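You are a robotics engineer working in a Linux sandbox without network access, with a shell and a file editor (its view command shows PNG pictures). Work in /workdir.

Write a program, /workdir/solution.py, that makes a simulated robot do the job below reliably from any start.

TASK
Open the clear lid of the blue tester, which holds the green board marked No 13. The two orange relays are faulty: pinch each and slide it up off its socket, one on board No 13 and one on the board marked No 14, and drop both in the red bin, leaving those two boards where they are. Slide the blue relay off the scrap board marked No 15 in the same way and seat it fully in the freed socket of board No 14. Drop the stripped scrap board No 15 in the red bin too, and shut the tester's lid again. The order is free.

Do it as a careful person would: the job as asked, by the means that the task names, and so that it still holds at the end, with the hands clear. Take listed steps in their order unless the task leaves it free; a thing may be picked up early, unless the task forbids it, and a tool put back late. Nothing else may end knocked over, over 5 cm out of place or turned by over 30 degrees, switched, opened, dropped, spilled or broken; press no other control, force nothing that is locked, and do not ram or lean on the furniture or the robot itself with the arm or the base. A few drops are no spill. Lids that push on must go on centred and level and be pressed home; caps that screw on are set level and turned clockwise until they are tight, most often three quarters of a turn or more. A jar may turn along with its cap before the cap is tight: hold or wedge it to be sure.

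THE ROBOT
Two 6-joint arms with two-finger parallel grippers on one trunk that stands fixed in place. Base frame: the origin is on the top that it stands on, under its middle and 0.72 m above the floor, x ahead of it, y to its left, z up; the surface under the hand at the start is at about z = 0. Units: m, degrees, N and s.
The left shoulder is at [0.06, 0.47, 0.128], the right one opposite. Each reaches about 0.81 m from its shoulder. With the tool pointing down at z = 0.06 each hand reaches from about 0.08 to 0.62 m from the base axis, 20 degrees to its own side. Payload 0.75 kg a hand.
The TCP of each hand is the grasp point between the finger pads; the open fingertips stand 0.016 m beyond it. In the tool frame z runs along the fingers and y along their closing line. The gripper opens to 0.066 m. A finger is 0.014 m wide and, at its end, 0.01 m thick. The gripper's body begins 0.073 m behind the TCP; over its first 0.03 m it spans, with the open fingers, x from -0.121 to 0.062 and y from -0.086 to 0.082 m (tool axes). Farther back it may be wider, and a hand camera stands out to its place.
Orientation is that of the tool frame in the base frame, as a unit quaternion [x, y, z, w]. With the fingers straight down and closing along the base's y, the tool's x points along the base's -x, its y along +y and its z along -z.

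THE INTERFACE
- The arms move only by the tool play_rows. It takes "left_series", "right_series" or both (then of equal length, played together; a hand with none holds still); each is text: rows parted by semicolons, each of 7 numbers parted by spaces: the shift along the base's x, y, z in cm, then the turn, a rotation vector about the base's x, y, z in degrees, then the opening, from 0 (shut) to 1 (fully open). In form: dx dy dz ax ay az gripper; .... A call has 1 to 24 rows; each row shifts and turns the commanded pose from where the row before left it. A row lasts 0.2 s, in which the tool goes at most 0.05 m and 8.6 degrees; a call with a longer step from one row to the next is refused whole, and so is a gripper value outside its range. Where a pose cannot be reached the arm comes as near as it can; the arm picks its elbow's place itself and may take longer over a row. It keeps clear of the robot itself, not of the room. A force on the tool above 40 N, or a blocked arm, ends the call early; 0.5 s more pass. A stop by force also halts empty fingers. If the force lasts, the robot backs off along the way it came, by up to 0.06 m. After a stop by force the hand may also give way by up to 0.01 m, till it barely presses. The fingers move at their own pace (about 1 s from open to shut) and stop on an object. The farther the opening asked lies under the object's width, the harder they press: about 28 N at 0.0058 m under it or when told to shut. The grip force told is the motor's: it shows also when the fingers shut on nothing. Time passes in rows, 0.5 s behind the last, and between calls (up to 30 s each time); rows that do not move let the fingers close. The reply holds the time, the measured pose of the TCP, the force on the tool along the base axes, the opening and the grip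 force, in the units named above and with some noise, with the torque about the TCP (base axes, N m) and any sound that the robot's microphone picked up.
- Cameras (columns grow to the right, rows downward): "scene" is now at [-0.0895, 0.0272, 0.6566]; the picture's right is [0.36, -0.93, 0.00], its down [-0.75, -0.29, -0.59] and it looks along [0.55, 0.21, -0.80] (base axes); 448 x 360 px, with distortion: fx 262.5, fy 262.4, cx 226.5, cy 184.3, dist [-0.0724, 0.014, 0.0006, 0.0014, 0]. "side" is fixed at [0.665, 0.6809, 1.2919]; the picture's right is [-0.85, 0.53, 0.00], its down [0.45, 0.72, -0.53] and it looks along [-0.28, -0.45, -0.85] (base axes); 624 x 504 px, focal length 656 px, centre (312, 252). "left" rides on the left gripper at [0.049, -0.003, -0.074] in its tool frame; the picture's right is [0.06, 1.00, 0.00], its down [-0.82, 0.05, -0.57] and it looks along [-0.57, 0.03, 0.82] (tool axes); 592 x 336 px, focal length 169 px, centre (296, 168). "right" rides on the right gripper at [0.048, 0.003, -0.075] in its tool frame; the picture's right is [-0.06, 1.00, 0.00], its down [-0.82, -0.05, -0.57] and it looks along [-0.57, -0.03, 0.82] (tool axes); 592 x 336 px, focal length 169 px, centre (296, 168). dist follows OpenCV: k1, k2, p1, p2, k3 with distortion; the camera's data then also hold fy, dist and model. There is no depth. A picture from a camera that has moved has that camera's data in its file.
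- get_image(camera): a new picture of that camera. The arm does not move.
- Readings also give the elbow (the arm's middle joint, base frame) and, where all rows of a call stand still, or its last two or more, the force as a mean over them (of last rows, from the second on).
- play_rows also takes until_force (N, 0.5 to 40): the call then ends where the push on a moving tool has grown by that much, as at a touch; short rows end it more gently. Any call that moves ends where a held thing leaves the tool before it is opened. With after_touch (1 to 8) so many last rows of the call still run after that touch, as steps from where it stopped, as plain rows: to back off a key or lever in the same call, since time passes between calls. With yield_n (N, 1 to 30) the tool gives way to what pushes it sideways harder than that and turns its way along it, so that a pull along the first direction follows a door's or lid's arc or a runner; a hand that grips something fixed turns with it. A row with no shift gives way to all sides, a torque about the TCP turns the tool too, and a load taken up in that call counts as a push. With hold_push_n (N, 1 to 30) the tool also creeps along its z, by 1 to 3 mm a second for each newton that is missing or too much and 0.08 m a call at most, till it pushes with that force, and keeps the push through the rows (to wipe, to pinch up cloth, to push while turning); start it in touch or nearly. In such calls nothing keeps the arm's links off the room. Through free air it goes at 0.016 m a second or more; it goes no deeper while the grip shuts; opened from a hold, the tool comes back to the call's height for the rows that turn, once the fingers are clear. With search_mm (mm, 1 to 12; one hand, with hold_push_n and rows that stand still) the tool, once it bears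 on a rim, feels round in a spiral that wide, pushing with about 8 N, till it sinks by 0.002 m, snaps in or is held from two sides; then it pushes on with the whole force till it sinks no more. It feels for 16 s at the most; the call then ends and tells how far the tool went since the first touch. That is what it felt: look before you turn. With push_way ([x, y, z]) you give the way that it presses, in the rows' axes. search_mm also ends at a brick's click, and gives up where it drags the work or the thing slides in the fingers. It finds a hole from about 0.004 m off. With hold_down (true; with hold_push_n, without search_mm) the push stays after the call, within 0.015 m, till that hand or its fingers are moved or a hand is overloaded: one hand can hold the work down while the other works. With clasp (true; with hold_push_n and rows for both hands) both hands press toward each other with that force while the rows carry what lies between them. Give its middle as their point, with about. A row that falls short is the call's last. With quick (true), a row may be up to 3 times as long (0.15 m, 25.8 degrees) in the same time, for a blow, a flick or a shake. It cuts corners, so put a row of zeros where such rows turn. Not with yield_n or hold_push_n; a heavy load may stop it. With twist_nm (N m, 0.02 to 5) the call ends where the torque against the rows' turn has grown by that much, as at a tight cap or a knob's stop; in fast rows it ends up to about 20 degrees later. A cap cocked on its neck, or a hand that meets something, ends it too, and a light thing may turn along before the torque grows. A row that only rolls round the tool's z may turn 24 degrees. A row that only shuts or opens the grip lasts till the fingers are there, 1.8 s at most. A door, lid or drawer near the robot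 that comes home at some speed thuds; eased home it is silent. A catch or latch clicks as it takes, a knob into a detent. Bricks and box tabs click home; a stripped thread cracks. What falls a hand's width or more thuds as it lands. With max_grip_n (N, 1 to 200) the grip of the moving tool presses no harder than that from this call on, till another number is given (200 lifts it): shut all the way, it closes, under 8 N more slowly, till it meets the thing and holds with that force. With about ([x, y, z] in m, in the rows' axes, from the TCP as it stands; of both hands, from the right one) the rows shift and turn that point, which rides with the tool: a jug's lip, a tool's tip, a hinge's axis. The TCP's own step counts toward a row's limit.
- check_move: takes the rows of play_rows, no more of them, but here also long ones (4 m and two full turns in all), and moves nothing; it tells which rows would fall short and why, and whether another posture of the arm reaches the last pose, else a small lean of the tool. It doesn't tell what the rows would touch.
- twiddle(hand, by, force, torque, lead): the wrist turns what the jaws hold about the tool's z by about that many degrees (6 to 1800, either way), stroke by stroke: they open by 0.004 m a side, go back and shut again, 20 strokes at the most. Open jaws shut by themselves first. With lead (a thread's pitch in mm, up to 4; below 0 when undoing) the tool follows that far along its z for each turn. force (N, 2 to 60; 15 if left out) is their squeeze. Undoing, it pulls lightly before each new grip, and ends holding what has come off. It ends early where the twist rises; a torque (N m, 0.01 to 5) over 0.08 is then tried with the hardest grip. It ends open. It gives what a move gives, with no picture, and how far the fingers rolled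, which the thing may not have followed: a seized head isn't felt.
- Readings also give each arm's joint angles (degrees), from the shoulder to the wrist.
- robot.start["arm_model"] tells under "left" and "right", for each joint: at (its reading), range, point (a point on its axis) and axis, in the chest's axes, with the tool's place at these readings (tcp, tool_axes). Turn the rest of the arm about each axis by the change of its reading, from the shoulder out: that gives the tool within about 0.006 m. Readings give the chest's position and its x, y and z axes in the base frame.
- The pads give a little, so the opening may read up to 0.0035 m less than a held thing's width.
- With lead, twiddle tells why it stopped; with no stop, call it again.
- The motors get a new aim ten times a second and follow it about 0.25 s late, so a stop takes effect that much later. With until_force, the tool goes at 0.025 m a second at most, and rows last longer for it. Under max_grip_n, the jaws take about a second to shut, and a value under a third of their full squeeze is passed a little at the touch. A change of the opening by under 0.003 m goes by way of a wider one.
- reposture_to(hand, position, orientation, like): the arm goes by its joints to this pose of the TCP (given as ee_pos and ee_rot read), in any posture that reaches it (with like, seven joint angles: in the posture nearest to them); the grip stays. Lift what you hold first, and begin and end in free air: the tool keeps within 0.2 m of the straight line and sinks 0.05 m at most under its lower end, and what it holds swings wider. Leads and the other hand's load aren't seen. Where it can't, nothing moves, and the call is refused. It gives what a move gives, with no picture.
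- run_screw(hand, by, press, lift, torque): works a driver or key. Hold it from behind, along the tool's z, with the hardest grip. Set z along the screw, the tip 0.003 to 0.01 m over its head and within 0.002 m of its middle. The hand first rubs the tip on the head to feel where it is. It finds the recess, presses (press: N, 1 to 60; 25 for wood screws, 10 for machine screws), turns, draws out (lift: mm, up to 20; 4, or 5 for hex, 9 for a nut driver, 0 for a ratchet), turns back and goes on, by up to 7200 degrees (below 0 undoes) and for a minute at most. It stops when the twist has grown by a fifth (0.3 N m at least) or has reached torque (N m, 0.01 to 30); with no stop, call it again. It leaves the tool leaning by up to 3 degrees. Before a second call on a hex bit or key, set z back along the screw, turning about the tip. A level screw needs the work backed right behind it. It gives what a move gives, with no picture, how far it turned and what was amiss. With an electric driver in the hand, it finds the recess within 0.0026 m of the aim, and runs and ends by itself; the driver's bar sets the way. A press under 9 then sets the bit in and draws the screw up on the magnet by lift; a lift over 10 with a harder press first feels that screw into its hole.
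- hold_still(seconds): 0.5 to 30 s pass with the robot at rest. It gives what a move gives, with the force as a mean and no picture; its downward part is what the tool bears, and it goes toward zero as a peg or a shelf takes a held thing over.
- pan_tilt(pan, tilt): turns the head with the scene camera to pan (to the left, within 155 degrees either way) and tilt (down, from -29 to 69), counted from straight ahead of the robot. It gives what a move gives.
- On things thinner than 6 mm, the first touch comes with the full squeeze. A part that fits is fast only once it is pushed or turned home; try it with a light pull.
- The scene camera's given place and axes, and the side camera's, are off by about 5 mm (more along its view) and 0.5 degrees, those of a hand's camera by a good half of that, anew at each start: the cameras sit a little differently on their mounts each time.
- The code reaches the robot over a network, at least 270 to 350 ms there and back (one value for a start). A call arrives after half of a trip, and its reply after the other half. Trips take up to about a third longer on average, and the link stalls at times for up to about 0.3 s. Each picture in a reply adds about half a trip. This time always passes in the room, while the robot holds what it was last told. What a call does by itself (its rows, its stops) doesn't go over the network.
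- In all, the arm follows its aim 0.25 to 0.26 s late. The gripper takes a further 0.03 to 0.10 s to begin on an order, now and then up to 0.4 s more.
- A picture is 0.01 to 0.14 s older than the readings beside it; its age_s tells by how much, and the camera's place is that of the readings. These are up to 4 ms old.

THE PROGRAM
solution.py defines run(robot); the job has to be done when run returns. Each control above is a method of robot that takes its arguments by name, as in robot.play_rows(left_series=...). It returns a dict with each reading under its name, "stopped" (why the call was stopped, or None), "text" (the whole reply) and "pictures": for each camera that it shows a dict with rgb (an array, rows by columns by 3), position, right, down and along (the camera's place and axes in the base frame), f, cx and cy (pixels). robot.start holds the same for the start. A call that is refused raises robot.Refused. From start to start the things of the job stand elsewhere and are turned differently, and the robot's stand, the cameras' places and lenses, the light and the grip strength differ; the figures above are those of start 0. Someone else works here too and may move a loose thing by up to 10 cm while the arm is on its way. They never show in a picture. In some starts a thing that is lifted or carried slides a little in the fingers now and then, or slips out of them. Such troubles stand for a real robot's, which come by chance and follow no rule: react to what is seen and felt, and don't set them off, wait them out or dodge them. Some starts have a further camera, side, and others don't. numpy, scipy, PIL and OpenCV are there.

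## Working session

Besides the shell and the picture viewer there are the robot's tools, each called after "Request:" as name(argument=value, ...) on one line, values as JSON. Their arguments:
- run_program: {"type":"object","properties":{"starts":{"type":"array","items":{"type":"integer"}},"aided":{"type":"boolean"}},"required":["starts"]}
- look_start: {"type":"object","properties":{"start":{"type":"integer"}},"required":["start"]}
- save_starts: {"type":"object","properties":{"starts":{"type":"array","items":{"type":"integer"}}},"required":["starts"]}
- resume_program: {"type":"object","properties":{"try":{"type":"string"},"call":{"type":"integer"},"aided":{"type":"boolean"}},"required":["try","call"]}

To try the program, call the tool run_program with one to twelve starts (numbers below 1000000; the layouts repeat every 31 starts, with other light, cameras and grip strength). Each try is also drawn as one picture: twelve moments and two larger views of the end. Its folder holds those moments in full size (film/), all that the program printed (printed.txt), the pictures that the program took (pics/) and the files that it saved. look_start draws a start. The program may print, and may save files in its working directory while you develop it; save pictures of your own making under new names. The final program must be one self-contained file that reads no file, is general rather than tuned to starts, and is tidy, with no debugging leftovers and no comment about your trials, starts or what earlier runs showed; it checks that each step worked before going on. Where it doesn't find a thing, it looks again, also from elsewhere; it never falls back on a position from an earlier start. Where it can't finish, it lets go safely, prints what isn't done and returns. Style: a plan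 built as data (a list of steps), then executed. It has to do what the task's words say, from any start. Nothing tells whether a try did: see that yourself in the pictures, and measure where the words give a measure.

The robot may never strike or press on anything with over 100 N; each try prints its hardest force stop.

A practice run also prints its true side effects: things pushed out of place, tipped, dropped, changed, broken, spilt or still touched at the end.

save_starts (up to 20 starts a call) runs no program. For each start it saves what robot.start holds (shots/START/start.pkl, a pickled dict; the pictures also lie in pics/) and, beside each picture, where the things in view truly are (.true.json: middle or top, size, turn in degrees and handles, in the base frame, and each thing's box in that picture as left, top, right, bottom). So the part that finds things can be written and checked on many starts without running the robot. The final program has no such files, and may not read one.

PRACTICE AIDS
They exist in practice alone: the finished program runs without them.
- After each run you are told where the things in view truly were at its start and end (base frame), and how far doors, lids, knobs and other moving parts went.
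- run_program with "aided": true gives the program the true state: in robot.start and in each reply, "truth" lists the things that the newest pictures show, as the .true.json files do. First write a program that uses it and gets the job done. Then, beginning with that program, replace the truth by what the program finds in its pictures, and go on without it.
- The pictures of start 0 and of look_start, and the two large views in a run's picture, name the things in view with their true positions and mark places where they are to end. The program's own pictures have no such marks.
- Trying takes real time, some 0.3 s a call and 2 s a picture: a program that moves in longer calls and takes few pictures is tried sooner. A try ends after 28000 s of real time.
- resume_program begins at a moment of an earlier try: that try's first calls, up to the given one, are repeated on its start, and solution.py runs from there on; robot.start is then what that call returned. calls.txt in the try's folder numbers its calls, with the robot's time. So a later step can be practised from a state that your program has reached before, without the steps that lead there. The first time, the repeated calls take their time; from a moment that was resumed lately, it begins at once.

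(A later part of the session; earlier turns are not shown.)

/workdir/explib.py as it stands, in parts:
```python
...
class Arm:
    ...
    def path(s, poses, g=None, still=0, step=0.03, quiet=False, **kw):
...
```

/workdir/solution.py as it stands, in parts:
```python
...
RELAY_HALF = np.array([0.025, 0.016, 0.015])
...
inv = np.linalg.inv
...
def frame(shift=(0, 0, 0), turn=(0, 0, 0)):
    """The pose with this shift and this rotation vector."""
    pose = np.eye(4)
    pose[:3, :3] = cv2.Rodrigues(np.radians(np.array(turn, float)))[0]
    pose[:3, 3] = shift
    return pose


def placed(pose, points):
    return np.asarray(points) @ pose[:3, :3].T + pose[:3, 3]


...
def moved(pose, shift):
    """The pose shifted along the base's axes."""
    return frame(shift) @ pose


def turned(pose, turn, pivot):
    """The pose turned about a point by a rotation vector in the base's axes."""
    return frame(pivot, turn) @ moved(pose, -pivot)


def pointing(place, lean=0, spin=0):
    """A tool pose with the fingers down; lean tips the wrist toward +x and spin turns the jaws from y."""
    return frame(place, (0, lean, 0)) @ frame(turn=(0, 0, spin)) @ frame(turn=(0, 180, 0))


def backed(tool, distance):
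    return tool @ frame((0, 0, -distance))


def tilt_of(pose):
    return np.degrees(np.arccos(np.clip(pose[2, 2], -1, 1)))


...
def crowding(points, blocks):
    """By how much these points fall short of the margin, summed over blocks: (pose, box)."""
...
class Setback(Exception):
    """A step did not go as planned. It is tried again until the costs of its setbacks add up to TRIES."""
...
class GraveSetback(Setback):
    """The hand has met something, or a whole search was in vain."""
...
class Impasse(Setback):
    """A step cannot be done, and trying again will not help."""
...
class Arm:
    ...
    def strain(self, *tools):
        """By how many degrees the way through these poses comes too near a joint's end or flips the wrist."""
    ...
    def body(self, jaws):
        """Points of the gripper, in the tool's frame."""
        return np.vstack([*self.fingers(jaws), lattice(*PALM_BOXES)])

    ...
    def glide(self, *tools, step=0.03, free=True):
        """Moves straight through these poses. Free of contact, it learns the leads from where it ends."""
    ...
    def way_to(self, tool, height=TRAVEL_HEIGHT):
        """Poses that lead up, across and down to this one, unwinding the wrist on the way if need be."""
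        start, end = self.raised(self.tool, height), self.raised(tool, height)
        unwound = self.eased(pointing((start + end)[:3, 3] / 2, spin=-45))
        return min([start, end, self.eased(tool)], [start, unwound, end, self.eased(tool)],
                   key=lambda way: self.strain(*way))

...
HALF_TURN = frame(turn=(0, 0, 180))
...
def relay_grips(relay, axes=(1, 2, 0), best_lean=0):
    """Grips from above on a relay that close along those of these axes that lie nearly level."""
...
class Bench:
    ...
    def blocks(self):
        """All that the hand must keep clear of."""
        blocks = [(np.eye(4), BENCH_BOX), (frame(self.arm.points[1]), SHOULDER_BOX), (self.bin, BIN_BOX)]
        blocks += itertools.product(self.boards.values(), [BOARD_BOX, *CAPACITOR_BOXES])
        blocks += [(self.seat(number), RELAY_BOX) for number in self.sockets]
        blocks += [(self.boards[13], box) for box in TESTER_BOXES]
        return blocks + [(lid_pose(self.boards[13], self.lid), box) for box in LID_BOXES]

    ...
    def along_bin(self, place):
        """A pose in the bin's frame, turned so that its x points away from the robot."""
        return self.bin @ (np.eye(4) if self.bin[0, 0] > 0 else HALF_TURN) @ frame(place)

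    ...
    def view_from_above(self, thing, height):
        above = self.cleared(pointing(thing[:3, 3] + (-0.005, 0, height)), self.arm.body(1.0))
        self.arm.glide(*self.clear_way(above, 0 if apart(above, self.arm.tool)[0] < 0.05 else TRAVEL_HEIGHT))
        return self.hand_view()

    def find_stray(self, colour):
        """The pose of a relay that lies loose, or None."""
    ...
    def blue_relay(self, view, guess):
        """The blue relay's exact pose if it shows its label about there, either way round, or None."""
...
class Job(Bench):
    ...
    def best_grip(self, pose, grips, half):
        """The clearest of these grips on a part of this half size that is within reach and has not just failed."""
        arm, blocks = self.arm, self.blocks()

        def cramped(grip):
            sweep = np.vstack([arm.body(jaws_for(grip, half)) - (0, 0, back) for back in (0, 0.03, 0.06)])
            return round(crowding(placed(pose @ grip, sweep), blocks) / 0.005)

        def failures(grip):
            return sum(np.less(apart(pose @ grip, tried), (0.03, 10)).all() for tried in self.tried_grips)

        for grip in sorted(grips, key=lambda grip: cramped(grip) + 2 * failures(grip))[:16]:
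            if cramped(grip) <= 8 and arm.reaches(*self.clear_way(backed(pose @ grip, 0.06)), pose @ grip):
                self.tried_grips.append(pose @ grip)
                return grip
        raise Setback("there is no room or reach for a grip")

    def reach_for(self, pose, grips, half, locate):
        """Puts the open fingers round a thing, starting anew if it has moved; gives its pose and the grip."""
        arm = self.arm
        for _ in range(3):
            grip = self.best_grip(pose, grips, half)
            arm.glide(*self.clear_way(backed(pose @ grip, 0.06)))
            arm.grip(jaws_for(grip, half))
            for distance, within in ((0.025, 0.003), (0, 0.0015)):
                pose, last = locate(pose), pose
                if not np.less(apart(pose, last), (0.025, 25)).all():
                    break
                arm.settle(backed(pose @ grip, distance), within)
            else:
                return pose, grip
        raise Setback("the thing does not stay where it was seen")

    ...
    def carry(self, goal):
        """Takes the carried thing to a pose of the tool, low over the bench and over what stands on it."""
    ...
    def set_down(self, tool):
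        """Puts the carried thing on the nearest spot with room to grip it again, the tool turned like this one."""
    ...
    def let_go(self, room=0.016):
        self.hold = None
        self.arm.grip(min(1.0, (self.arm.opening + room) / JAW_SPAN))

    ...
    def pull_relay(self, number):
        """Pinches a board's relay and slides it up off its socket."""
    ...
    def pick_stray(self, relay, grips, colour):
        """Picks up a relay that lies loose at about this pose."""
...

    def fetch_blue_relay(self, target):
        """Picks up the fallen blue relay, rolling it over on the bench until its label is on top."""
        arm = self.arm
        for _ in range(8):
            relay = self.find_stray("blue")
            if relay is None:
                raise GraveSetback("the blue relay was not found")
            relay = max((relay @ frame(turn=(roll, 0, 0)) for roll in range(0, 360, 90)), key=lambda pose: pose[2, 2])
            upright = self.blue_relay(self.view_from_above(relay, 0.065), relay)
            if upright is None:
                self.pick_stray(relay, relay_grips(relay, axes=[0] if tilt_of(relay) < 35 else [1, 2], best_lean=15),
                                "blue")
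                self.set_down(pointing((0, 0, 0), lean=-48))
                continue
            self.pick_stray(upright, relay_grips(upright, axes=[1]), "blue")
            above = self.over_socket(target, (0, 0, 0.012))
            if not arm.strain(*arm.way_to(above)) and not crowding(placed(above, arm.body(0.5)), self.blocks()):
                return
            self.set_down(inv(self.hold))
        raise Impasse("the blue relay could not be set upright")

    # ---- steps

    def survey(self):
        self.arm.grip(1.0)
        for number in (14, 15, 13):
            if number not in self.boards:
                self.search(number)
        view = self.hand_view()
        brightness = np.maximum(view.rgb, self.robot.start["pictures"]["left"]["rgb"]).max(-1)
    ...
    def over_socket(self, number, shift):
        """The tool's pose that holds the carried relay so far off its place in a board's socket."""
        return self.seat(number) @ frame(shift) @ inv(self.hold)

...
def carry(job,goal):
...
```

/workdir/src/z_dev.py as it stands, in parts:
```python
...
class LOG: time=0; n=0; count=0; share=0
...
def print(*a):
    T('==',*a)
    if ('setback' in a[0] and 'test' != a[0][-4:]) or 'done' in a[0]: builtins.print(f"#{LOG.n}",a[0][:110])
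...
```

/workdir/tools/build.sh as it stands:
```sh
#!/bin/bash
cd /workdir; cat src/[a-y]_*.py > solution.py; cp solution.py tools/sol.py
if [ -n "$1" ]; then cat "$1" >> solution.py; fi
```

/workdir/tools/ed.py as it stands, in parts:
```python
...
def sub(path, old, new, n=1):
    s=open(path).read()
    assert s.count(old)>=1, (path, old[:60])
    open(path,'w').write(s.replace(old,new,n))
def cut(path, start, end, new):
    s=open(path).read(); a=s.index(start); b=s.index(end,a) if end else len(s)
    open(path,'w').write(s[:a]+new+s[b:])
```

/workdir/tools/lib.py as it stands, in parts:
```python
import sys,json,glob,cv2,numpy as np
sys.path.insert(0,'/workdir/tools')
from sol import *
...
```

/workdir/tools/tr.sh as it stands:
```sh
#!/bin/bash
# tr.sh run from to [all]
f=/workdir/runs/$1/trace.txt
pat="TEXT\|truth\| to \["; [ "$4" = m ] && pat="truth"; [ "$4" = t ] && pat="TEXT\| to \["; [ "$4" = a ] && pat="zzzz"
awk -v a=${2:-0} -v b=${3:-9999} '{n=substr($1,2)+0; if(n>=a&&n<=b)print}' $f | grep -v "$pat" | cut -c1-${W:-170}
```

Request:
run_program(starts=[101,108,126], aided=true)

```text
start 101: the program ran to its end; ended at 1058 s after 515 calls; force stops 0; side effects: none; picture: runs/046_start101/film.png
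truly, at the start (base frame, m): tester lid middle [0.386, 0.47, 0.089], turned to -0.0 degrees (shut 0.0, open 85.0); relay middle [0.392, 0.522, 0.069], turned -90.0 degrees; reject bin middle [0.358, 0.017, 0.063], turned 94.0 degrees; relay middle [0.222, 0.252, 0.017], turned -90.0 degrees; relay middle [0.382, 0.252, 0.017], turned -90.0 degrees; relay socket of board No 14 top [0.222, 0.252, 0.002], turned -90.0 degrees; circuit board middle [0.38, 0.2, 0.01], turned -90.0 degrees; lid middle [0.43, -0.42, 0.236], turned -90.0 degrees; tester power switch middle [0.267, 0.385, 0.071], turned to 0.0 degrees (shut 0.0, open 90.0); deionised water bottle middle [0.43, -0.42, 0.122], turned -90.0 degrees; tester start button middle [0.267, 0.435, 0.061], slid to -0.0 (shut 0.0, open 0.004); antistatic brush middle [0.27, -0.45, 0.018], turned -90.0 degrees; circuit board middle [0.39, 0.47, 0.062], turned -90.0 degrees; board tester middle [0.355, 0.47, 0.035], turned -90.0 degrees; circuit board middle [0.435, -0.61, 0.064], turned -90.0 degrees; spare gripper jaw middle [0.26, -0.36, 0.006], turned -90.0 degrees
truly, at the end (base frame, m): tester lid middle [0.386, 0.47, 0.089], turned to -0.0 degrees (shut 0.0, open 85.0); relay middle [0.392, 0.522, 0.069], turned -90.0 degrees; reject bin middle [0.358, 0.017, 0.063], turned 94.0 degrees; relay middle [0.324, 0.016, 0.019], turned -89.0 degrees; relay middle [0.135, 0.336, 0.015], turned -176.0 degrees; relay socket of board No 14 top [0.221, 0.252, 0.002], turned -90.0 degrees; circuit board middle [0.379, 0.201, 0.01], turned -90.0 degrees; lid middle [0.43, -0.42, 0.236], turned -90.0 degrees; tester power switch middle [0.267, 0.385, 0.071], turned to 0.0 degrees (shut 0.0, open 90.0); deionised water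 bottle middle [0.43, -0.42, 0.122], turned -90.0 degrees; tester start button middle [0.267, 0.435, 0.061], slid to -0.0 (shut 0.0, open 0.004); antistatic brush middle [0.27, -0.45, 0.018], turned -90.0 degrees; circuit board middle [0.22, 0.2, 0.01], turned -90.0 degrees; circuit board middle [0.435, -0.61, 0.064], turned -90.0 degrees; spare gripper jaw middle [0.26, -0.36, 0.006], turned -90.0 degrees; circuit board middle [0.39, 0.47, 0.062], turned -90.0 degrees
truly, parts that move: tester lid turns from 0 (shut) to 85 (open) degrees: -0 at the start, -0 to -0 on the way, -0 at the end; tester power switch turns from 0 (shut) to 90 (open) degrees: 0 at the start, 0 to 0 on the way, 0 at the end; tester start button slides from 0 (shut) to 4 (open) mm: -0 at the start, -0 to -0 on the way, -0 at the end
#56 REL 0.03 z0.07 [0.324, 0.016, 0.019]-89.0/0 [0.248, 0.288, 0.02]-150.0/10
#86 REL 0.30 z0.07 [0.324, 0.016, 0.019]-89.0/0 [0.304, 0.247, 0.017]-179.0/93
#134   setback: the blue relay is no longer where it was seen
#149   setback: there is no room or reach for a grip
#164   setback: there is no room or reach for a grip
#179   setback: there is no room or reach for a grip
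#194   setback: there is no room or reach for a grip
#209   setback: there is no room or reach for a grip
#224   setback: there is no room or reach for a grip
#239   setback: there is no room or reach for a grip
#254   setback: there is no room or reach for a grip
#269   setback: there is no room or reach for a grip
#284   setback: there is no room or reach for a grip
#299   setback: there is no room or reach for a grip
#315   setback: there is no room or reach for a grip
#330   setback: there is no room or reach for a grip
#345   setback: there is no room or reach for a grip
#360   setback: there is no room or reach for a grip
#375   setback: there is no room or reach for a grip
#390   setback: there is no room or reach for a grip
#405   setback: there is no room or reach for a grip
#420   setback: there is no room or reach for a grip
#435   setback: there is no room or reach for a grip
#450   setback: there is no room or reach for a grip
#465   setback: there is no room or reach for a grip
#480   setback: there is no room or reach for a grip
#495   setback: there is no room or reach for a grip
#510   setback: there is no room or reach for a grip
#515 Not done: seat the blue relay on board No 14

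start 108: the program ran to its end; ended at 310 s after 138 calls; force stops 0; side effects: none; picture: runs/046_start108/film.png
truly, at the start (base frame, m): tester lid middle [0.386, 0.42, 0.089], turned to -0.0 degrees (shut 0.0, open 85.0); relay middle [0.392, 0.472, 0.069], turned -90.0 degrees; reject bin middle [0.309, -0.065, 0.063], turned -96.0 degrees; relay middle [0.222, 0.202, 0.017], turned -90.0 degrees; relay middle [0.382, 0.202, 0.017], turned -90.0 degrees; relay socket of board No 14 top [0.222, 0.202, 0.002], turned -90.0 degrees; circuit board middle [0.38, 0.15, 0.01], turned -90.0 degrees; lid middle [0.43, -0.47, 0.236], turned -90.0 degrees; tester power switch middle [0.267, 0.335, 0.071], turned to 0.0 degrees (shut 0.0, open 90.0); deionised water bottle middle [0.43, -0.47, 0.122], turned -90.0 degrees; tester start button middle [0.267, 0.385, 0.061], slid to -0.0 (shut 0.0, open 0.004); circuit board middle [0.39, 0.42, 0.062], turned -90.0 degrees; antistatic brush middle [0.27, -0.5, 0.018], turned -90.0 degrees; board tester middle [0.355, 0.42, 0.035], turned -90.0 degrees; spare gripper jaw middle [0.26, -0.41, 0.006], turned -90.0 degrees; circuit board middle [0.435, -0.66, 0.064], turned -90.0 degrees
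truly, at the end (base frame, m): tester lid middle [0.386, 0.42, 0.089], turned to -0.0 degrees (shut 0.0, open 85.0); relay middle [0.392, 0.472, 0.069], turned -90.0 degrees; reject bin middle [0.309, -0.065, 0.063], turned -96.0 degrees; relay middle [0.26, -0.056, 0.019], turned -93.0 degrees; relay middle [0.223, 0.2, 0.017], turned -91.0 degrees; relay socket of board No 14 top [0.222, 0.201, 0.002], turned -90.0 degrees; circuit board middle [0.38, 0.149, 0.01], turned -90.0 degrees; lid middle [0.43, -0.47, 0.236], turned -90.0 degrees; tester power switch middle [0.267, 0.335, 0.071], turned to 0.0 degrees (shut 0.0, open 90.0); tester start button middle [0.267, 0.385, 0.061], slid to -0.0 (shut 0.0, open 0.004); deionised water bottle middle [0.43, -0.47, 0.122], turned -90.0 degrees; antistatic brush middle [0.27, -0.5, 0.018], turned -90.0 degrees; circuit board middle [0.39, 0.42, 0.062], turned -90.0 degrees; board tester middle [0.355, 0.42, 0.035], turned -90.0 degrees; spare gripper jaw middle [0.26, -0.41, 0.006], turned -90.0 degrees; circuit board middle [0.22, 0.149, 0.01], turned -90.0 degrees
truly, parts that move: tester lid turns from 0 (shut) to 85 (open) degrees: -0 at the start, -0 to -0 on the way, -0 at the end; tester power switch turns from 0 (shut) to 90 (open) degrees: 0 at the start, 0 to 0 on the way, 0 at the end; tester start button slides from 0 (shut) to 4 (open) mm: -0 at the start, -0 to -0 on the way, -0 at the end
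#60 REL 0.44 z0.05 [0.26, -0.056, 0.019]-93.0/0 [0.296, 0.21, 0.017]-35.0/0
#91 REL 0.87 z0.07 [0.26, -0.056, 0.019]-93.0/0 [0.394, 0.233, 0.021]8.0/13
#138 All done.

start 126: the program ran to its end; ended at 349 s after 161 calls; force stops 0; side effects: none; picture: runs/046_start126/film.png
truly, at the start (base frame, m): tester lid middle [0.386, 0.37, 0.089], turned to -0.0 degrees (shut 0.0, open 85.0); relay middle [0.392, 0.422, 0.069], turned -90.0 degrees; reject bin middle [0.406, -0.095, 0.063], turned 85.0 degrees; relay middle [0.222, 0.152, 0.017], turned -90.0 degrees; relay middle [0.382, 0.152, 0.017], turned -90.0 degrees; relay socket of board No 14 top [0.222, 0.152, 0.002], turned -90.0 degrees; circuit board middle [0.38, 0.1, 0.01], turned -90.0 degrees; lid middle [0.43, -0.52, 0.236], turned -90.0 degrees; deionised water bottle middle [0.43, -0.52, 0.122], turned -90.0 degrees; tester start button middle [0.267, 0.335, 0.061], slid to -0.0 (shut 0.0, open 0.004); tester power switch middle [0.267, 0.285, 0.071], turned to 0.0 degrees (shut 0.0, open 90.0); circuit board middle [0.39, 0.37, 0.062], turned -90.0 degrees; antistatic brush middle [0.27, -0.55, 0.018], turned -90.0 degrees; spare gripper jaw middle [0.26, -0.46, 0.006], turned -90.0 degrees; board tester middle [0.355, 0.37, 0.035], turned -90.0 degrees; stock bin middle [0.315, -0.295, 0.063], turned -90.0 degrees
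truly, at the end (base frame, m): tester lid middle [0.386, 0.37, 0.089], turned to -0.0 degrees (shut 0.0, open 85.0); relay middle [0.392, 0.422, 0.069], turned -90.0 degrees; reject bin middle [0.406, -0.095, 0.063], turned 85.0 degrees; relay middle [0.384, -0.108, 0.019], turned -99.0 degrees; relay middle [0.223, 0.15, 0.017], turned -90.0 degrees; relay socket of board No 14 top [0.222, 0.151, 0.002], turned -90.0 degrees; circuit board middle [0.381, 0.098, 0.01], turned -90.0 degrees; lid middle [0.43, -0.52, 0.236], turned -90.0 degrees; tester power switch middle [0.267, 0.285, 0.071], turned to 0.0 degrees (shut 0.0, open 90.0); tester start button middle [0.267, 0.335, 0.061], slid to -0.0 (shut 0.0, open 0.004); deionised water bottle middle [0.43, -0.52, 0.122], turned -90.0 degrees; circuit board middle [0.39, 0.37, 0.062], turned -90.0 degrees; board tester middle [0.355, 0.37, 0.035], turned -90.0 degrees; antistatic brush middle [0.27, -0.55, 0.018], turned -90.0 degrees; spare gripper jaw middle [0.26, -0.46, 0.006], turned -90.0 degrees; stock bin middle [0.315, -0.295, 0.063], turned -90.0 degrees
truly, parts that move: tester lid turns from 0 (shut) to 85 (open) degrees: -0 at the start, -0 to -0 on the way, -0 at the end; tester start button slides from 0 (shut) to 4 (open) mm: -0 at the start, -0 to -0 on the way, -0 at the end; tester power switch turns from 0 (shut) to 90 (open) degrees: 0 at the start, 0 to 0 on the way, 0 at the end; loader magazine door turns from 0 (shut) to 90 (open) degrees: 0 at the start, 0 to 0 on the way, 0 at the end
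#58 REL 0.61 z0.06 [0.384, -0.108, 0.019]-99.0/0 [0.334, 0.149, 0.019]-88.0/10
#88 REL 0.84 z0.07 [0.384, -0.108, 0.019]-99.0/0 [0.325, 0.137, 0.021]-80.0/16
#112   setback: the fingers are empty
#161 All done.
```

```bash
cd /workdir && W=230 tools/tr.sh 046_start101 96 149 a | grep -v " way \|label\|board [0-9]" | sed 's/ err .*op/ op/; s/relay\[0.392[^r]*//; s/relay\[0.324[^r]*//; s/circu.*//' | awk '{k=$0; sub(/^#[0-9]+ t[0-9]+/,"",k); if(k!=p)print; p=k}' | cut -c1-140 | tail -42
```

```text
#102 t225       truth relay[0.304, 0.247, 0.017]-179.0/93 
#103 t225 TEXT ['every row is in reach']
#104 t232  to [321.7 254.5  96.5] lean 16 op 66.1
#106 t233       truth relay[0.304, 0.247, 0.017]-179.0/93 
#107 t237  to [316.  251.8  58.2] lean 14 op 66.1
#108 t237       truth relay[0.304, 0.247, 0.017]-179.0/93 
#109 t240  to [310.1 247.4  31.9] lean 9 op 66.1
#111 t244  to [310.9 246.9  36.1] lean 9 op 49.9
#112 t247  to [310.9 246.9  41.1] lean 9 op 49.9
#113 t251  to [310.9 246.9  72.1] lean 9 op 49.9
#114 t251 TEXT ['every row is in reach']
#115 t259  to [120.  245.   52.9] lean 48 op 49.9
#116 t262  to [120.  245.   32.9] lean 48 op 50.1
#118 t266  to [ 81.1 244.4  67.4] lean 48 op 66.0
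#120 t270  to [ 79.5 243.4 190. ] lean 47 op 66.0
#121 t270       truth relay[0.138, 0.254, 0.015]-176.0/180 
#122 t274  to [110.  245.5 210. ] lean 0 op 66.0
#123 t274       truth relay[0.138, 0.254, 0.015]-176.0/180 
#125 t280  to [127.1 245.4 134.8] lean 0 op 66.0
#126 t280       truth relay[0.138, 0.254, 0.015]-176.0/180 
#126 t280     stray [132.9 246.5  21.3][-1.2  0.1 94.6]
#127 t283  to [127.9 246.5  86.3] lean 0 op 66.0
#128 t283       truth relay[0.138, 0.254, 0.015]-176.0/180 
#129 t283 TEXT ['every row is in reach']
#130 t290  to [154.8 249.2  91.4] lean 15 op 66.0
#132 t291       truth relay[0.138, 0.254, 0.015]-176.0/180 
#133 t295  to [148.9 252.3  54.6] lean 14 op 66.0
#134 t295       truth relay[0.135, 0.336, 0.015]-176.0/180 
#134 t295 ==   setback: the blue relay is no longer where it was seen
#136 t300  to [163.  254.4 111.9] lean 14 op 66.0
#138 t305  to [220.  246.5  76.6] lean 0 op 66.0
#139 t305       truth relay[0.135, 0.336, 0.015]-176.0/180 
#141 t312  to [218.7 246.2 190. ] lean 0 op 66.0
#142 t312       truth relay[0.135, 0.336, 0.015]-176.0/180 
#143 t314  to [229.5 246.  210. ] lean 0 op 66.0
#144 t314       truth relay[0.135, 0.336, 0.015]-176.0/180 
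#146 t320  to [128.4 331.7 218.9] lean 0 op 66.0
#147 t320       truth relay[0.135, 0.336, 0.015]-176.0/180 
#147 t320     stray [132.6 330.9  24. ][-2.3  0.1 94.3]
#148 t324  to [127.6 330.9 219. ] lean 0 op 66.0
#149 t324       truth relay[0.135, 0.336, 0.015]-176.0/180 
#149 t324 ==   setback: there is no room or reach for a grip
```

```bash
cd /workdir && cat > /tmp/e3.py <<'EOF'
import sys; sys.path.insert(0,'/workdir/tools')
from ed import *
sub(J,'''        """The clearest of these grips on a part of this half size that is within reach and has not just failed."""
''','''        """The clearest of these grips that is within reach, by preference one that has not just failed, or None."""
''')
sub(J,'''                self.tried_grips.append(pose @ grip)
                return grip
        raise Setback("there is no room or reach for a grip")
''','''                return grip
        return None
''')
sub(J,'''            grip = self.best_grip(pose, grips, half)
''','''            grip = self.best_grip(pose, grips, half)
            if grip is None:
                raise Setback("there is no room or reach for a grip")
            self.tried_grips.append(pose @ grip)
''')
cut(J,'''    def fetch_blue_relay(self''','''    # ---- steps''','''    def fetch_blue_relay(self, target):
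        """Picks up the fallen blue relay, first moving it into the open and rolling it label up if need be."""
        arm = self.arm
        for _ in range(8):
            relay = self.find_stray("blue")
            if relay is None:
                raise GraveSetback("the blue relay was not found")
            relay = max((relay @ frame(turn=(roll, 0, 0)) for roll in range(0, 360, 90)), key=lambda pose: pose[2, 2])
            upright = self.blue_relay(self.view_from_above(relay, 0.065), relay)
            if upright is None:
                grips = relay_grips(relay, axes=[0] if tilt_of(relay) < 35 else [1, 2], best_lean=15)
            else:
                relay, grips = upright, relay_grips(upright, axes=[1])
            is_cramped = self.best_grip(relay, grips, RELAY_HALF) is None
            self.pick_stray(relay, relay_grips(relay) if is_cramped else grips, "blue")
            if is_cramped:
                self.set_down(arm.tool)
            elif upright is None:
                self.set_down(pointing((0, 0, 0), lean=-48))
            else:
                above = self.over_socket(target, (0, 0, 0.012))
                if not arm.strain(*arm.way_to(above)) and not crowding(placed(above, arm.body(0.5)), self.blocks()):
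                    return
                self.set_down(inv(self.hold))
        raise Impasse("the blue relay could not be set upright")

''')
EOF
python3 /tmp/e3.py; tools/build.sh; awk 'length>120' solution.py
cat > src/z_cramp.py <<'EOF'

# the blue relay laid down in cramped places
PLAN=[p for p in PLAN if 'lid' not in p[0] and 'No 13' not in p[0] and 'board No 15' not in p[0]]
def lay(job):
    arm=job.arm
    if 15 in job.sockets: job.pull_relay(15)
    elif job.hold is None: return
    Y=job.boards[14][1,3]
    if Y>0.175: goal=pointing((0.135,0.325,0.036),spin=90); goal=turned(goal,(20,0,0),goal[:3,3])
    elif Y>0.125: goal=pointing((0.3,job.boards[13][1,3]-0.145,0.036),spin=90); goal=turned(goal,(15,0,0),goal[:3,3])
    else: goal=job.along_bin((-0.0,0.115,0.038))@pointing((0,0,0),spin=90); goal=turned(goal,(-30,0,0),goal[:3,3])
    if arm.strain(*arm.way_to(goal)): goal=goal@HALF_TURN
    job.carry(moved(goal,(0,0,0.02))); arm.glide(goal,step=0.005,free=False); job.let_go(0.01); arm.glide(backed(arm.tool,0.05),step=0.015)
    t=job.robot.get_image(camera='scene').get('truth') or []
    builtins.print(f"#{LOG.n} LAID",[(x['centre'],x.get('yaw'),x.get('tilt')) for x in t if x['name']=='relay' and x['centre'][1]>-0.03 and x['centre'][2]<0.05])
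PLAN.insert(2,('lay',(lay,),True))
EOF
tools/build.sh src/z_dev.py; cat src/z_cramp.py >> solution.py
```

```text
(no output)
```

Request:
run_program(starts=[101,108,126], aided=true)

```text
start 101: the program ran to its end; ended at 260 s after 111 calls; force stops 0; side effects: none; picture: runs/047_start101/film.png
truly, at the start (base frame, m): tester lid middle [0.386, 0.47, 0.089], turned to -0.0 degrees (shut 0.0, open 85.0); relay middle [0.392, 0.522, 0.069], turned -90.0 degrees; reject bin middle [0.358, 0.017, 0.063], turned 94.0 degrees; relay middle [0.222, 0.252, 0.017], turned -90.0 degrees; relay middle [0.382, 0.252, 0.017], turned -90.0 degrees; relay socket of board No 14 top [0.222, 0.252, 0.002], turned -90.0 degrees; circuit board middle [0.38, 0.2, 0.01], turned -90.0 degrees; lid middle [0.43, -0.42, 0.236], turned -90.0 degrees; tester power switch middle [0.267, 0.385, 0.071], turned to 0.0 degrees (shut 0.0, open 90.0); deionised water bottle middle [0.43, -0.42, 0.122], turned -90.0 degrees; tester start button middle [0.267, 0.435, 0.061], slid to -0.0 (shut 0.0, open 0.004); antistatic brush middle [0.27, -0.45, 0.018], turned -90.0 degrees; circuit board middle [0.39, 0.47, 0.062], turned -90.0 degrees; board tester middle [0.355, 0.47, 0.035], turned -90.0 degrees; circuit board middle [0.435, -0.61, 0.064], turned -90.0 degrees; spare gripper jaw middle [0.26, -0.36, 0.006], turned -90.0 degrees
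truly, at the end (base frame, m): tester lid middle [0.386, 0.47, 0.089], turned to -0.0 degrees (shut 0.0, open 85.0); relay middle [0.392, 0.522, 0.069], turned -90.0 degrees; reject bin middle [0.358, 0.017, 0.063], turned 94.0 degrees; relay middle [0.309, -0.037, 0.019], turned -79.0 degrees; relay middle [0.223, 0.253, 0.017], turned -89.0 degrees; relay socket of board No 14 top [0.222, 0.252, 0.002], turned -90.0 degrees; circuit board middle [0.379, 0.2, 0.01], turned -90.0 degrees; lid middle [0.43, -0.42, 0.236], turned -90.0 degrees; tester power switch middle [0.267, 0.385, 0.071], turned to 0.0 degrees (shut 0.0, open 90.0); deionised water bottle middle [0.43, -0.42, 0.122], turned -90.0 degrees; tester start button middle [0.267, 0.435, 0.061], slid to -0.0 (shut 0.0, open 0.004); antistatic brush middle [0.27, -0.45, 0.018], turned -90.0 degrees; circuit board middle [0.22, 0.2, 0.01], turned -90.0 degrees; circuit board middle [0.435, -0.61, 0.064], turned -90.0 degrees; spare gripper jaw middle [0.26, -0.36, 0.006], turned -90.0 degrees; circuit board middle [0.39, 0.47, 0.062], turned -90.0 degrees
truly, parts that move: tester lid turns from 0 (shut) to 85 (open) degrees: -0 at the start, -0 to -0 on the way, -0 at the end; tester power switch turns from 0 (shut) to 90 (open) degrees: 0 at the start, 0 to 0 on the way, 0 at the end; tester start button slides from 0 (shut) to 4 (open) mm: -0 at the start, -0 to -0 on the way, -0 at the end
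#59 LAID [([0.133, 0.34, 0.015], 176.0, 0)]
#111 All done.

start 108: the program ran to its end; ended at 241 s after 106 calls; force stops 0; side effects: none; picture: runs/047_start108/film.png
truly, at the start (base frame, m): tester lid middle [0.386, 0.42, 0.089], turned to -0.0 degrees (shut 0.0, open 85.0); relay middle [0.392, 0.472, 0.069], turned -90.0 degrees; reject bin middle [0.309, -0.065, 0.063], turned -96.0 degrees; relay middle [0.222, 0.202, 0.017], turned -90.0 degrees; relay middle [0.382, 0.202, 0.017], turned -90.0 degrees; relay socket of board No 14 top [0.222, 0.202, 0.002], turned -90.0 degrees; circuit board middle [0.38, 0.15, 0.01], turned -90.0 degrees; lid middle [0.43, -0.47, 0.236], turned -90.0 degrees; tester power switch middle [0.267, 0.335, 0.071], turned to 0.0 degrees (shut 0.0, open 90.0); deionised water bottle middle [0.43, -0.47, 0.122], turned -90.0 degrees; tester start button middle [0.267, 0.385, 0.061], slid to -0.0 (shut 0.0, open 0.004); circuit board middle [0.39, 0.42, 0.062], turned -90.0 degrees; antistatic brush middle [0.27, -0.5, 0.018], turned -90.0 degrees; board tester middle [0.355, 0.42, 0.035], turned -90.0 degrees; spare gripper jaw middle [0.26, -0.41, 0.006], turned -90.0 degrees; circuit board middle [0.435, -0.66, 0.064], turned -90.0 degrees
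truly, at the end (base frame, m): tester lid middle [0.386, 0.42, 0.089], turned to -0.0 degrees (shut 0.0, open 85.0); relay middle [0.392, 0.472, 0.069], turned -90.0 degrees; reject bin middle [0.309, -0.065, 0.063], turned -96.0 degrees; relay middle [0.259, -0.057, 0.019], turned -96.0 degrees; relay middle [0.221, 0.202, 0.017], turned -90.0 degrees; relay socket of board No 14 top [0.22, 0.202, 0.002], turned -89.0 degrees; circuit board middle [0.378, 0.153, 0.01], turned -90.0 degrees; lid middle [0.43, -0.47, 0.236], turned -90.0 degrees; tester power switch middle [0.267, 0.335, 0.071], turned to 0.0 degrees (shut 0.0, open 90.0); tester start button middle [0.267, 0.385, 0.061], slid to -0.0 (shut 0.0, open 0.004); deionised water bottle middle [0.43, -0.47, 0.122], turned -90.0 degrees; antistatic brush middle [0.27, -0.5, 0.018], turned -90.0 degrees; circuit board middle [0.39, 0.42, 0.062], turned -90.0 degrees; board tester middle [0.355, 0.42, 0.035], turned -90.0 degrees; spare gripper jaw middle [0.26, -0.41, 0.006], turned -90.0 degrees; circuit board middle [0.219, 0.15, 0.01], turned -89.0 degrees
truly, parts that move: tester lid turns from 0 (shut) to 85 (open) degrees: -0 at the start, -0 to -0 on the way, -0 at the end; tester power switch turns from 0 (shut) to 90 (open) degrees: 0 at the start, 0 to 0 on the way, 0 at the end; tester start button slides from 0 (shut) to 4 (open) mm: -0 at the start, -0 to -0 on the way, -0 at the end
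#61 LAID [([0.304, 0.27, 0.015], 0.0, 0)]
#106 All done.

start 126: the program ran to its end; ended at 369 s after 162 calls; force stops 0; side effects: none; picture: runs/047_start126/film.png
truly, at the start (base frame, m): tester lid middle [0.386, 0.37, 0.089], turned to -0.0 degrees (shut 0.0, open 85.0); relay middle [0.392, 0.422, 0.069], turned -90.0 degrees; reject bin middle [0.406, -0.095, 0.063], turned 85.0 degrees; relay middle [0.222, 0.152, 0.017], turned -90.0 degrees; relay middle [0.382, 0.152, 0.017], turned -90.0 degrees; relay socket of board No 14 top [0.222, 0.152, 0.002], turned -90.0 degrees; circuit board middle [0.38, 0.1, 0.01], turned -90.0 degrees; lid middle [0.43, -0.52, 0.236], turned -90.0 degrees; deionised water bottle middle [0.43, -0.52, 0.122], turned -90.0 degrees; tester start button middle [0.267, 0.335, 0.061], slid to -0.0 (shut 0.0, open 0.004); tester power switch middle [0.267, 0.285, 0.071], turned to 0.0 degrees (shut 0.0, open 90.0); circuit board middle [0.39, 0.37, 0.062], turned -90.0 degrees; antistatic brush middle [0.27, -0.55, 0.018], turned -90.0 degrees; spare gripper jaw middle [0.26, -0.46, 0.006], turned -90.0 degrees; board tester middle [0.355, 0.37, 0.035], turned -90.0 degrees; stock bin middle [0.315, -0.295, 0.063], turned -90.0 degrees
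truly, at the end (base frame, m): tester lid middle [0.386, 0.37, 0.089], turned to -0.0 degrees (shut 0.0, open 85.0); relay middle [0.392, 0.422, 0.069], turned -90.0 degrees; reject bin middle [0.406, -0.095, 0.063], turned 85.0 degrees; relay middle [0.376, -0.081, 0.019], turned -12.0 degrees; relay middle [0.223, 0.152, 0.017], turned -90.0 degrees; relay socket of board No 14 top [0.222, 0.153, 0.002], turned -90.0 degrees; circuit board middle [0.38, 0.105, 0.01], turned -89.0 degrees; lid middle [0.43, -0.52, 0.236], turned -90.0 degrees; tester power switch middle [0.267, 0.285, 0.071], turned to 0.0 degrees (shut 0.0, open 90.0); tester start button middle [0.267, 0.335, 0.061], slid to -0.0 (shut 0.0, open 0.004); deionised water bottle middle [0.43, -0.52, 0.122], turned -90.0 degrees; circuit board middle [0.39, 0.37, 0.062], turned -90.0 degrees; board tester middle [0.355, 0.37, 0.035], turned -90.0 degrees; antistatic brush middle [0.27, -0.55, 0.018], turned -90.0 degrees; spare gripper jaw middle [0.26, -0.46, 0.006], turned -90.0 degrees; stock bin middle [0.315, -0.295, 0.063], turned -90.0 degrees
truly, parts that move: tester lid turns from 0 (shut) to 85 (open) degrees: -0 at the start, -0 to -0 on the way, -0 at the end; tester start button slides from 0 (shut) to 4 (open) mm: -0 at the start, -0 to -0 on the way, -0 at the end; tester power switch turns from 0 (shut) to 90 (open) degrees: 0 at the start, 0 to 0 on the way, 0 at the end; loader magazine door turns from 0 (shut) to 90 (open) degrees: 0 at the start, 0 to 0 on the way, 0 at the end
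#61 LAID [([0.424, 0.002, 0.016], -3.0, 2)]
#100   setback: the blue relay's label does not show
#162 All done.
```

```bash
cd /workdir && W=110 tools/tr.sh 047_start101 66 111 m | grep -v " way \|board [0-9]\|TEXT" | sed 's/ err .*op/ op/' | cut -c1-80 | head -36
```

```text
#67 t162  to [228.  249.2 210. ] lean 0 op 66.0
#70 t167  to [126.3 335.2 220.1] lean 0 op 66.0
#71 t167     stray [131.2 335.6  23.7][-1.5  0.7 87.3]
#72 t171  to [126.2 335.6 218.7] lean 0 op 66.0
#73 t171     label None
#73 t171     label [-0.4 -1.1 -7.2][-2.6  2.3 -0.8]
#77 t182  to [130.4 299.1  82.9] lean 27 op 66.0
#79 t184     present 0.93
#79 t184     present 0.93
#79 t184     present 0.93
#79 t184     present 0.93
#79 t184     present 0.93
#79 t184     present 0.35
#79 t184     present 0.93
#79 t184     present 0.54
#79 t184     present 0.93
#79 t184     present 0.93
#80 t188  to [130.8 312.2  55.3] lean 27 op 55.7
#81 t188     present 0.96
#81 t188     present 0.66
#81 t188     present 0.74
#81 t188     present 0.51
#81 t188     present 0.36
#81 t188     present 0.34
#81 t188     present 0.55
#81 t188     present 0.36
#81 t188     present 0.38
#81 t188     present 0.96
#82 t191  to [131.1 324.6  30.1] lean 27 op 55.7
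#83 t193  to [131.1 324.6  30.1] lean 27 op 55.7
#85 t197  to [131.5 323.7  33.9] lean 27 op 31.2
#86 t199  to [131.5 323.7  38.9] lean 27 op 31.2
#87 t203  to [131.5 323.7  69.9] lean 27 op 31.2
#89 t213  to [230.6 247.1  58.6] lean 30 op 31.2
#90 t213     label [-0.8  0.3 -4. ][ 0.4  1.4 -0. ]
#90 t213     foot [-0.9 -1.6 27.9] off 1.8 high 29.0
```

```bash
cd /workdir && ls && ls src tools && wc -l src/*.py && cat tools/build.sh && cat src/z_cramp.py
```

```text
body.py
explib.py
explib2.py
pics
runs
shots
solution.py
src
src_v1
src_v2
src_v3
src_v4
src_v5
src_v6
start0
tools
view
src:
a_head.py
b_vision.py
c_arm.py
d_job.py
z_cramp.py
z_dev.py
z_drop.py
z_dump.py
z_exp.py
z_lean.py
z_lid.py
z_roll.py

tools:
ba.py
bd.sh
binlook.py
build.sh
cap.py
cr.py
desc.py
dots.py
ed.py
final_31of31.py
fing.py
fing2.py
geo.py
hy.py
kin.py
lab.py
lib.py
m.py
mont.py
pick.py
py
sol.py
strays.py
summ.py
t1.py
t2.py
t3.py
t4.py
t5.py
tb.py
tr.py
tr.sh
ts.py
tt.sh
   89 src/a_head.py
  409 src/b_vision.py
  197 src/c_arm.py
  743 src/d_job.py
   16 src/z_cramp.py
   44 src/z_dev.py
   40 src/z_drop.py
   10 src/z_dump.py
   34 src/z_exp.py
   17 src/z_lean.py
    5 src/z_lid.py
   12 src/z_roll.py
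 1616 total
#!/bin/bash
cd /workdir; cat src/[a-y]_*.py > solution.py; cp solution.py tools/sol.py
if [ -n "$1" ]; then cat "$1" >> solution.py; fi

# the blue relay laid down in cramped places
PLAN=[p for p in PLAN if 'lid' not in p[0] and 'No 13' not in p[0] and 'board No 15' not in p[0]]
def lay(job):
    arm=job.arm
    if 15 in job.sockets: job.pull_relay(15)
    elif job.hold is None: return
    Y=job.boards[14][1,3]
    if Y>0.175: goal=pointing((0.135,0.325,0.036),spin=90); goal=turned(goal,(20,0,0),goal[:3,3])
    elif Y>0.125: goal=pointing((0.3,job.boards[13][1,3]-0.145,0.036),spin=90); goal=turned(goal,(15,0,0),goal[:3,3])
    else: goal=job.along_bin((-0.0,0.115,0.038))@pointing((0,0,0),spin=90); goal=turned(goal,(-30,0,0),goal[:3,3])
    if arm.strain(*arm.way_to(goal)): goal=goal@HALF_TURN
    job.carry(moved(goal,(0,0,0.02))); arm.glide(goal,step=0.005,free=False); job.let_go(0.01); arm.glide(backed(arm.tool,0.05),step=0.015)
    t=job.robot.get_image(camera='scene').get('truth') or []
    builtins.print(f"#{LOG.n} LAID",[(x['centre'],x.get('yaw'),x.get('tilt')) for x in t if x['name']=='relay' and x['centre'][1]>-0.03 and x['centre'][2]<0.05])
PLAN.insert(2,('lay',(lay,),True))
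```

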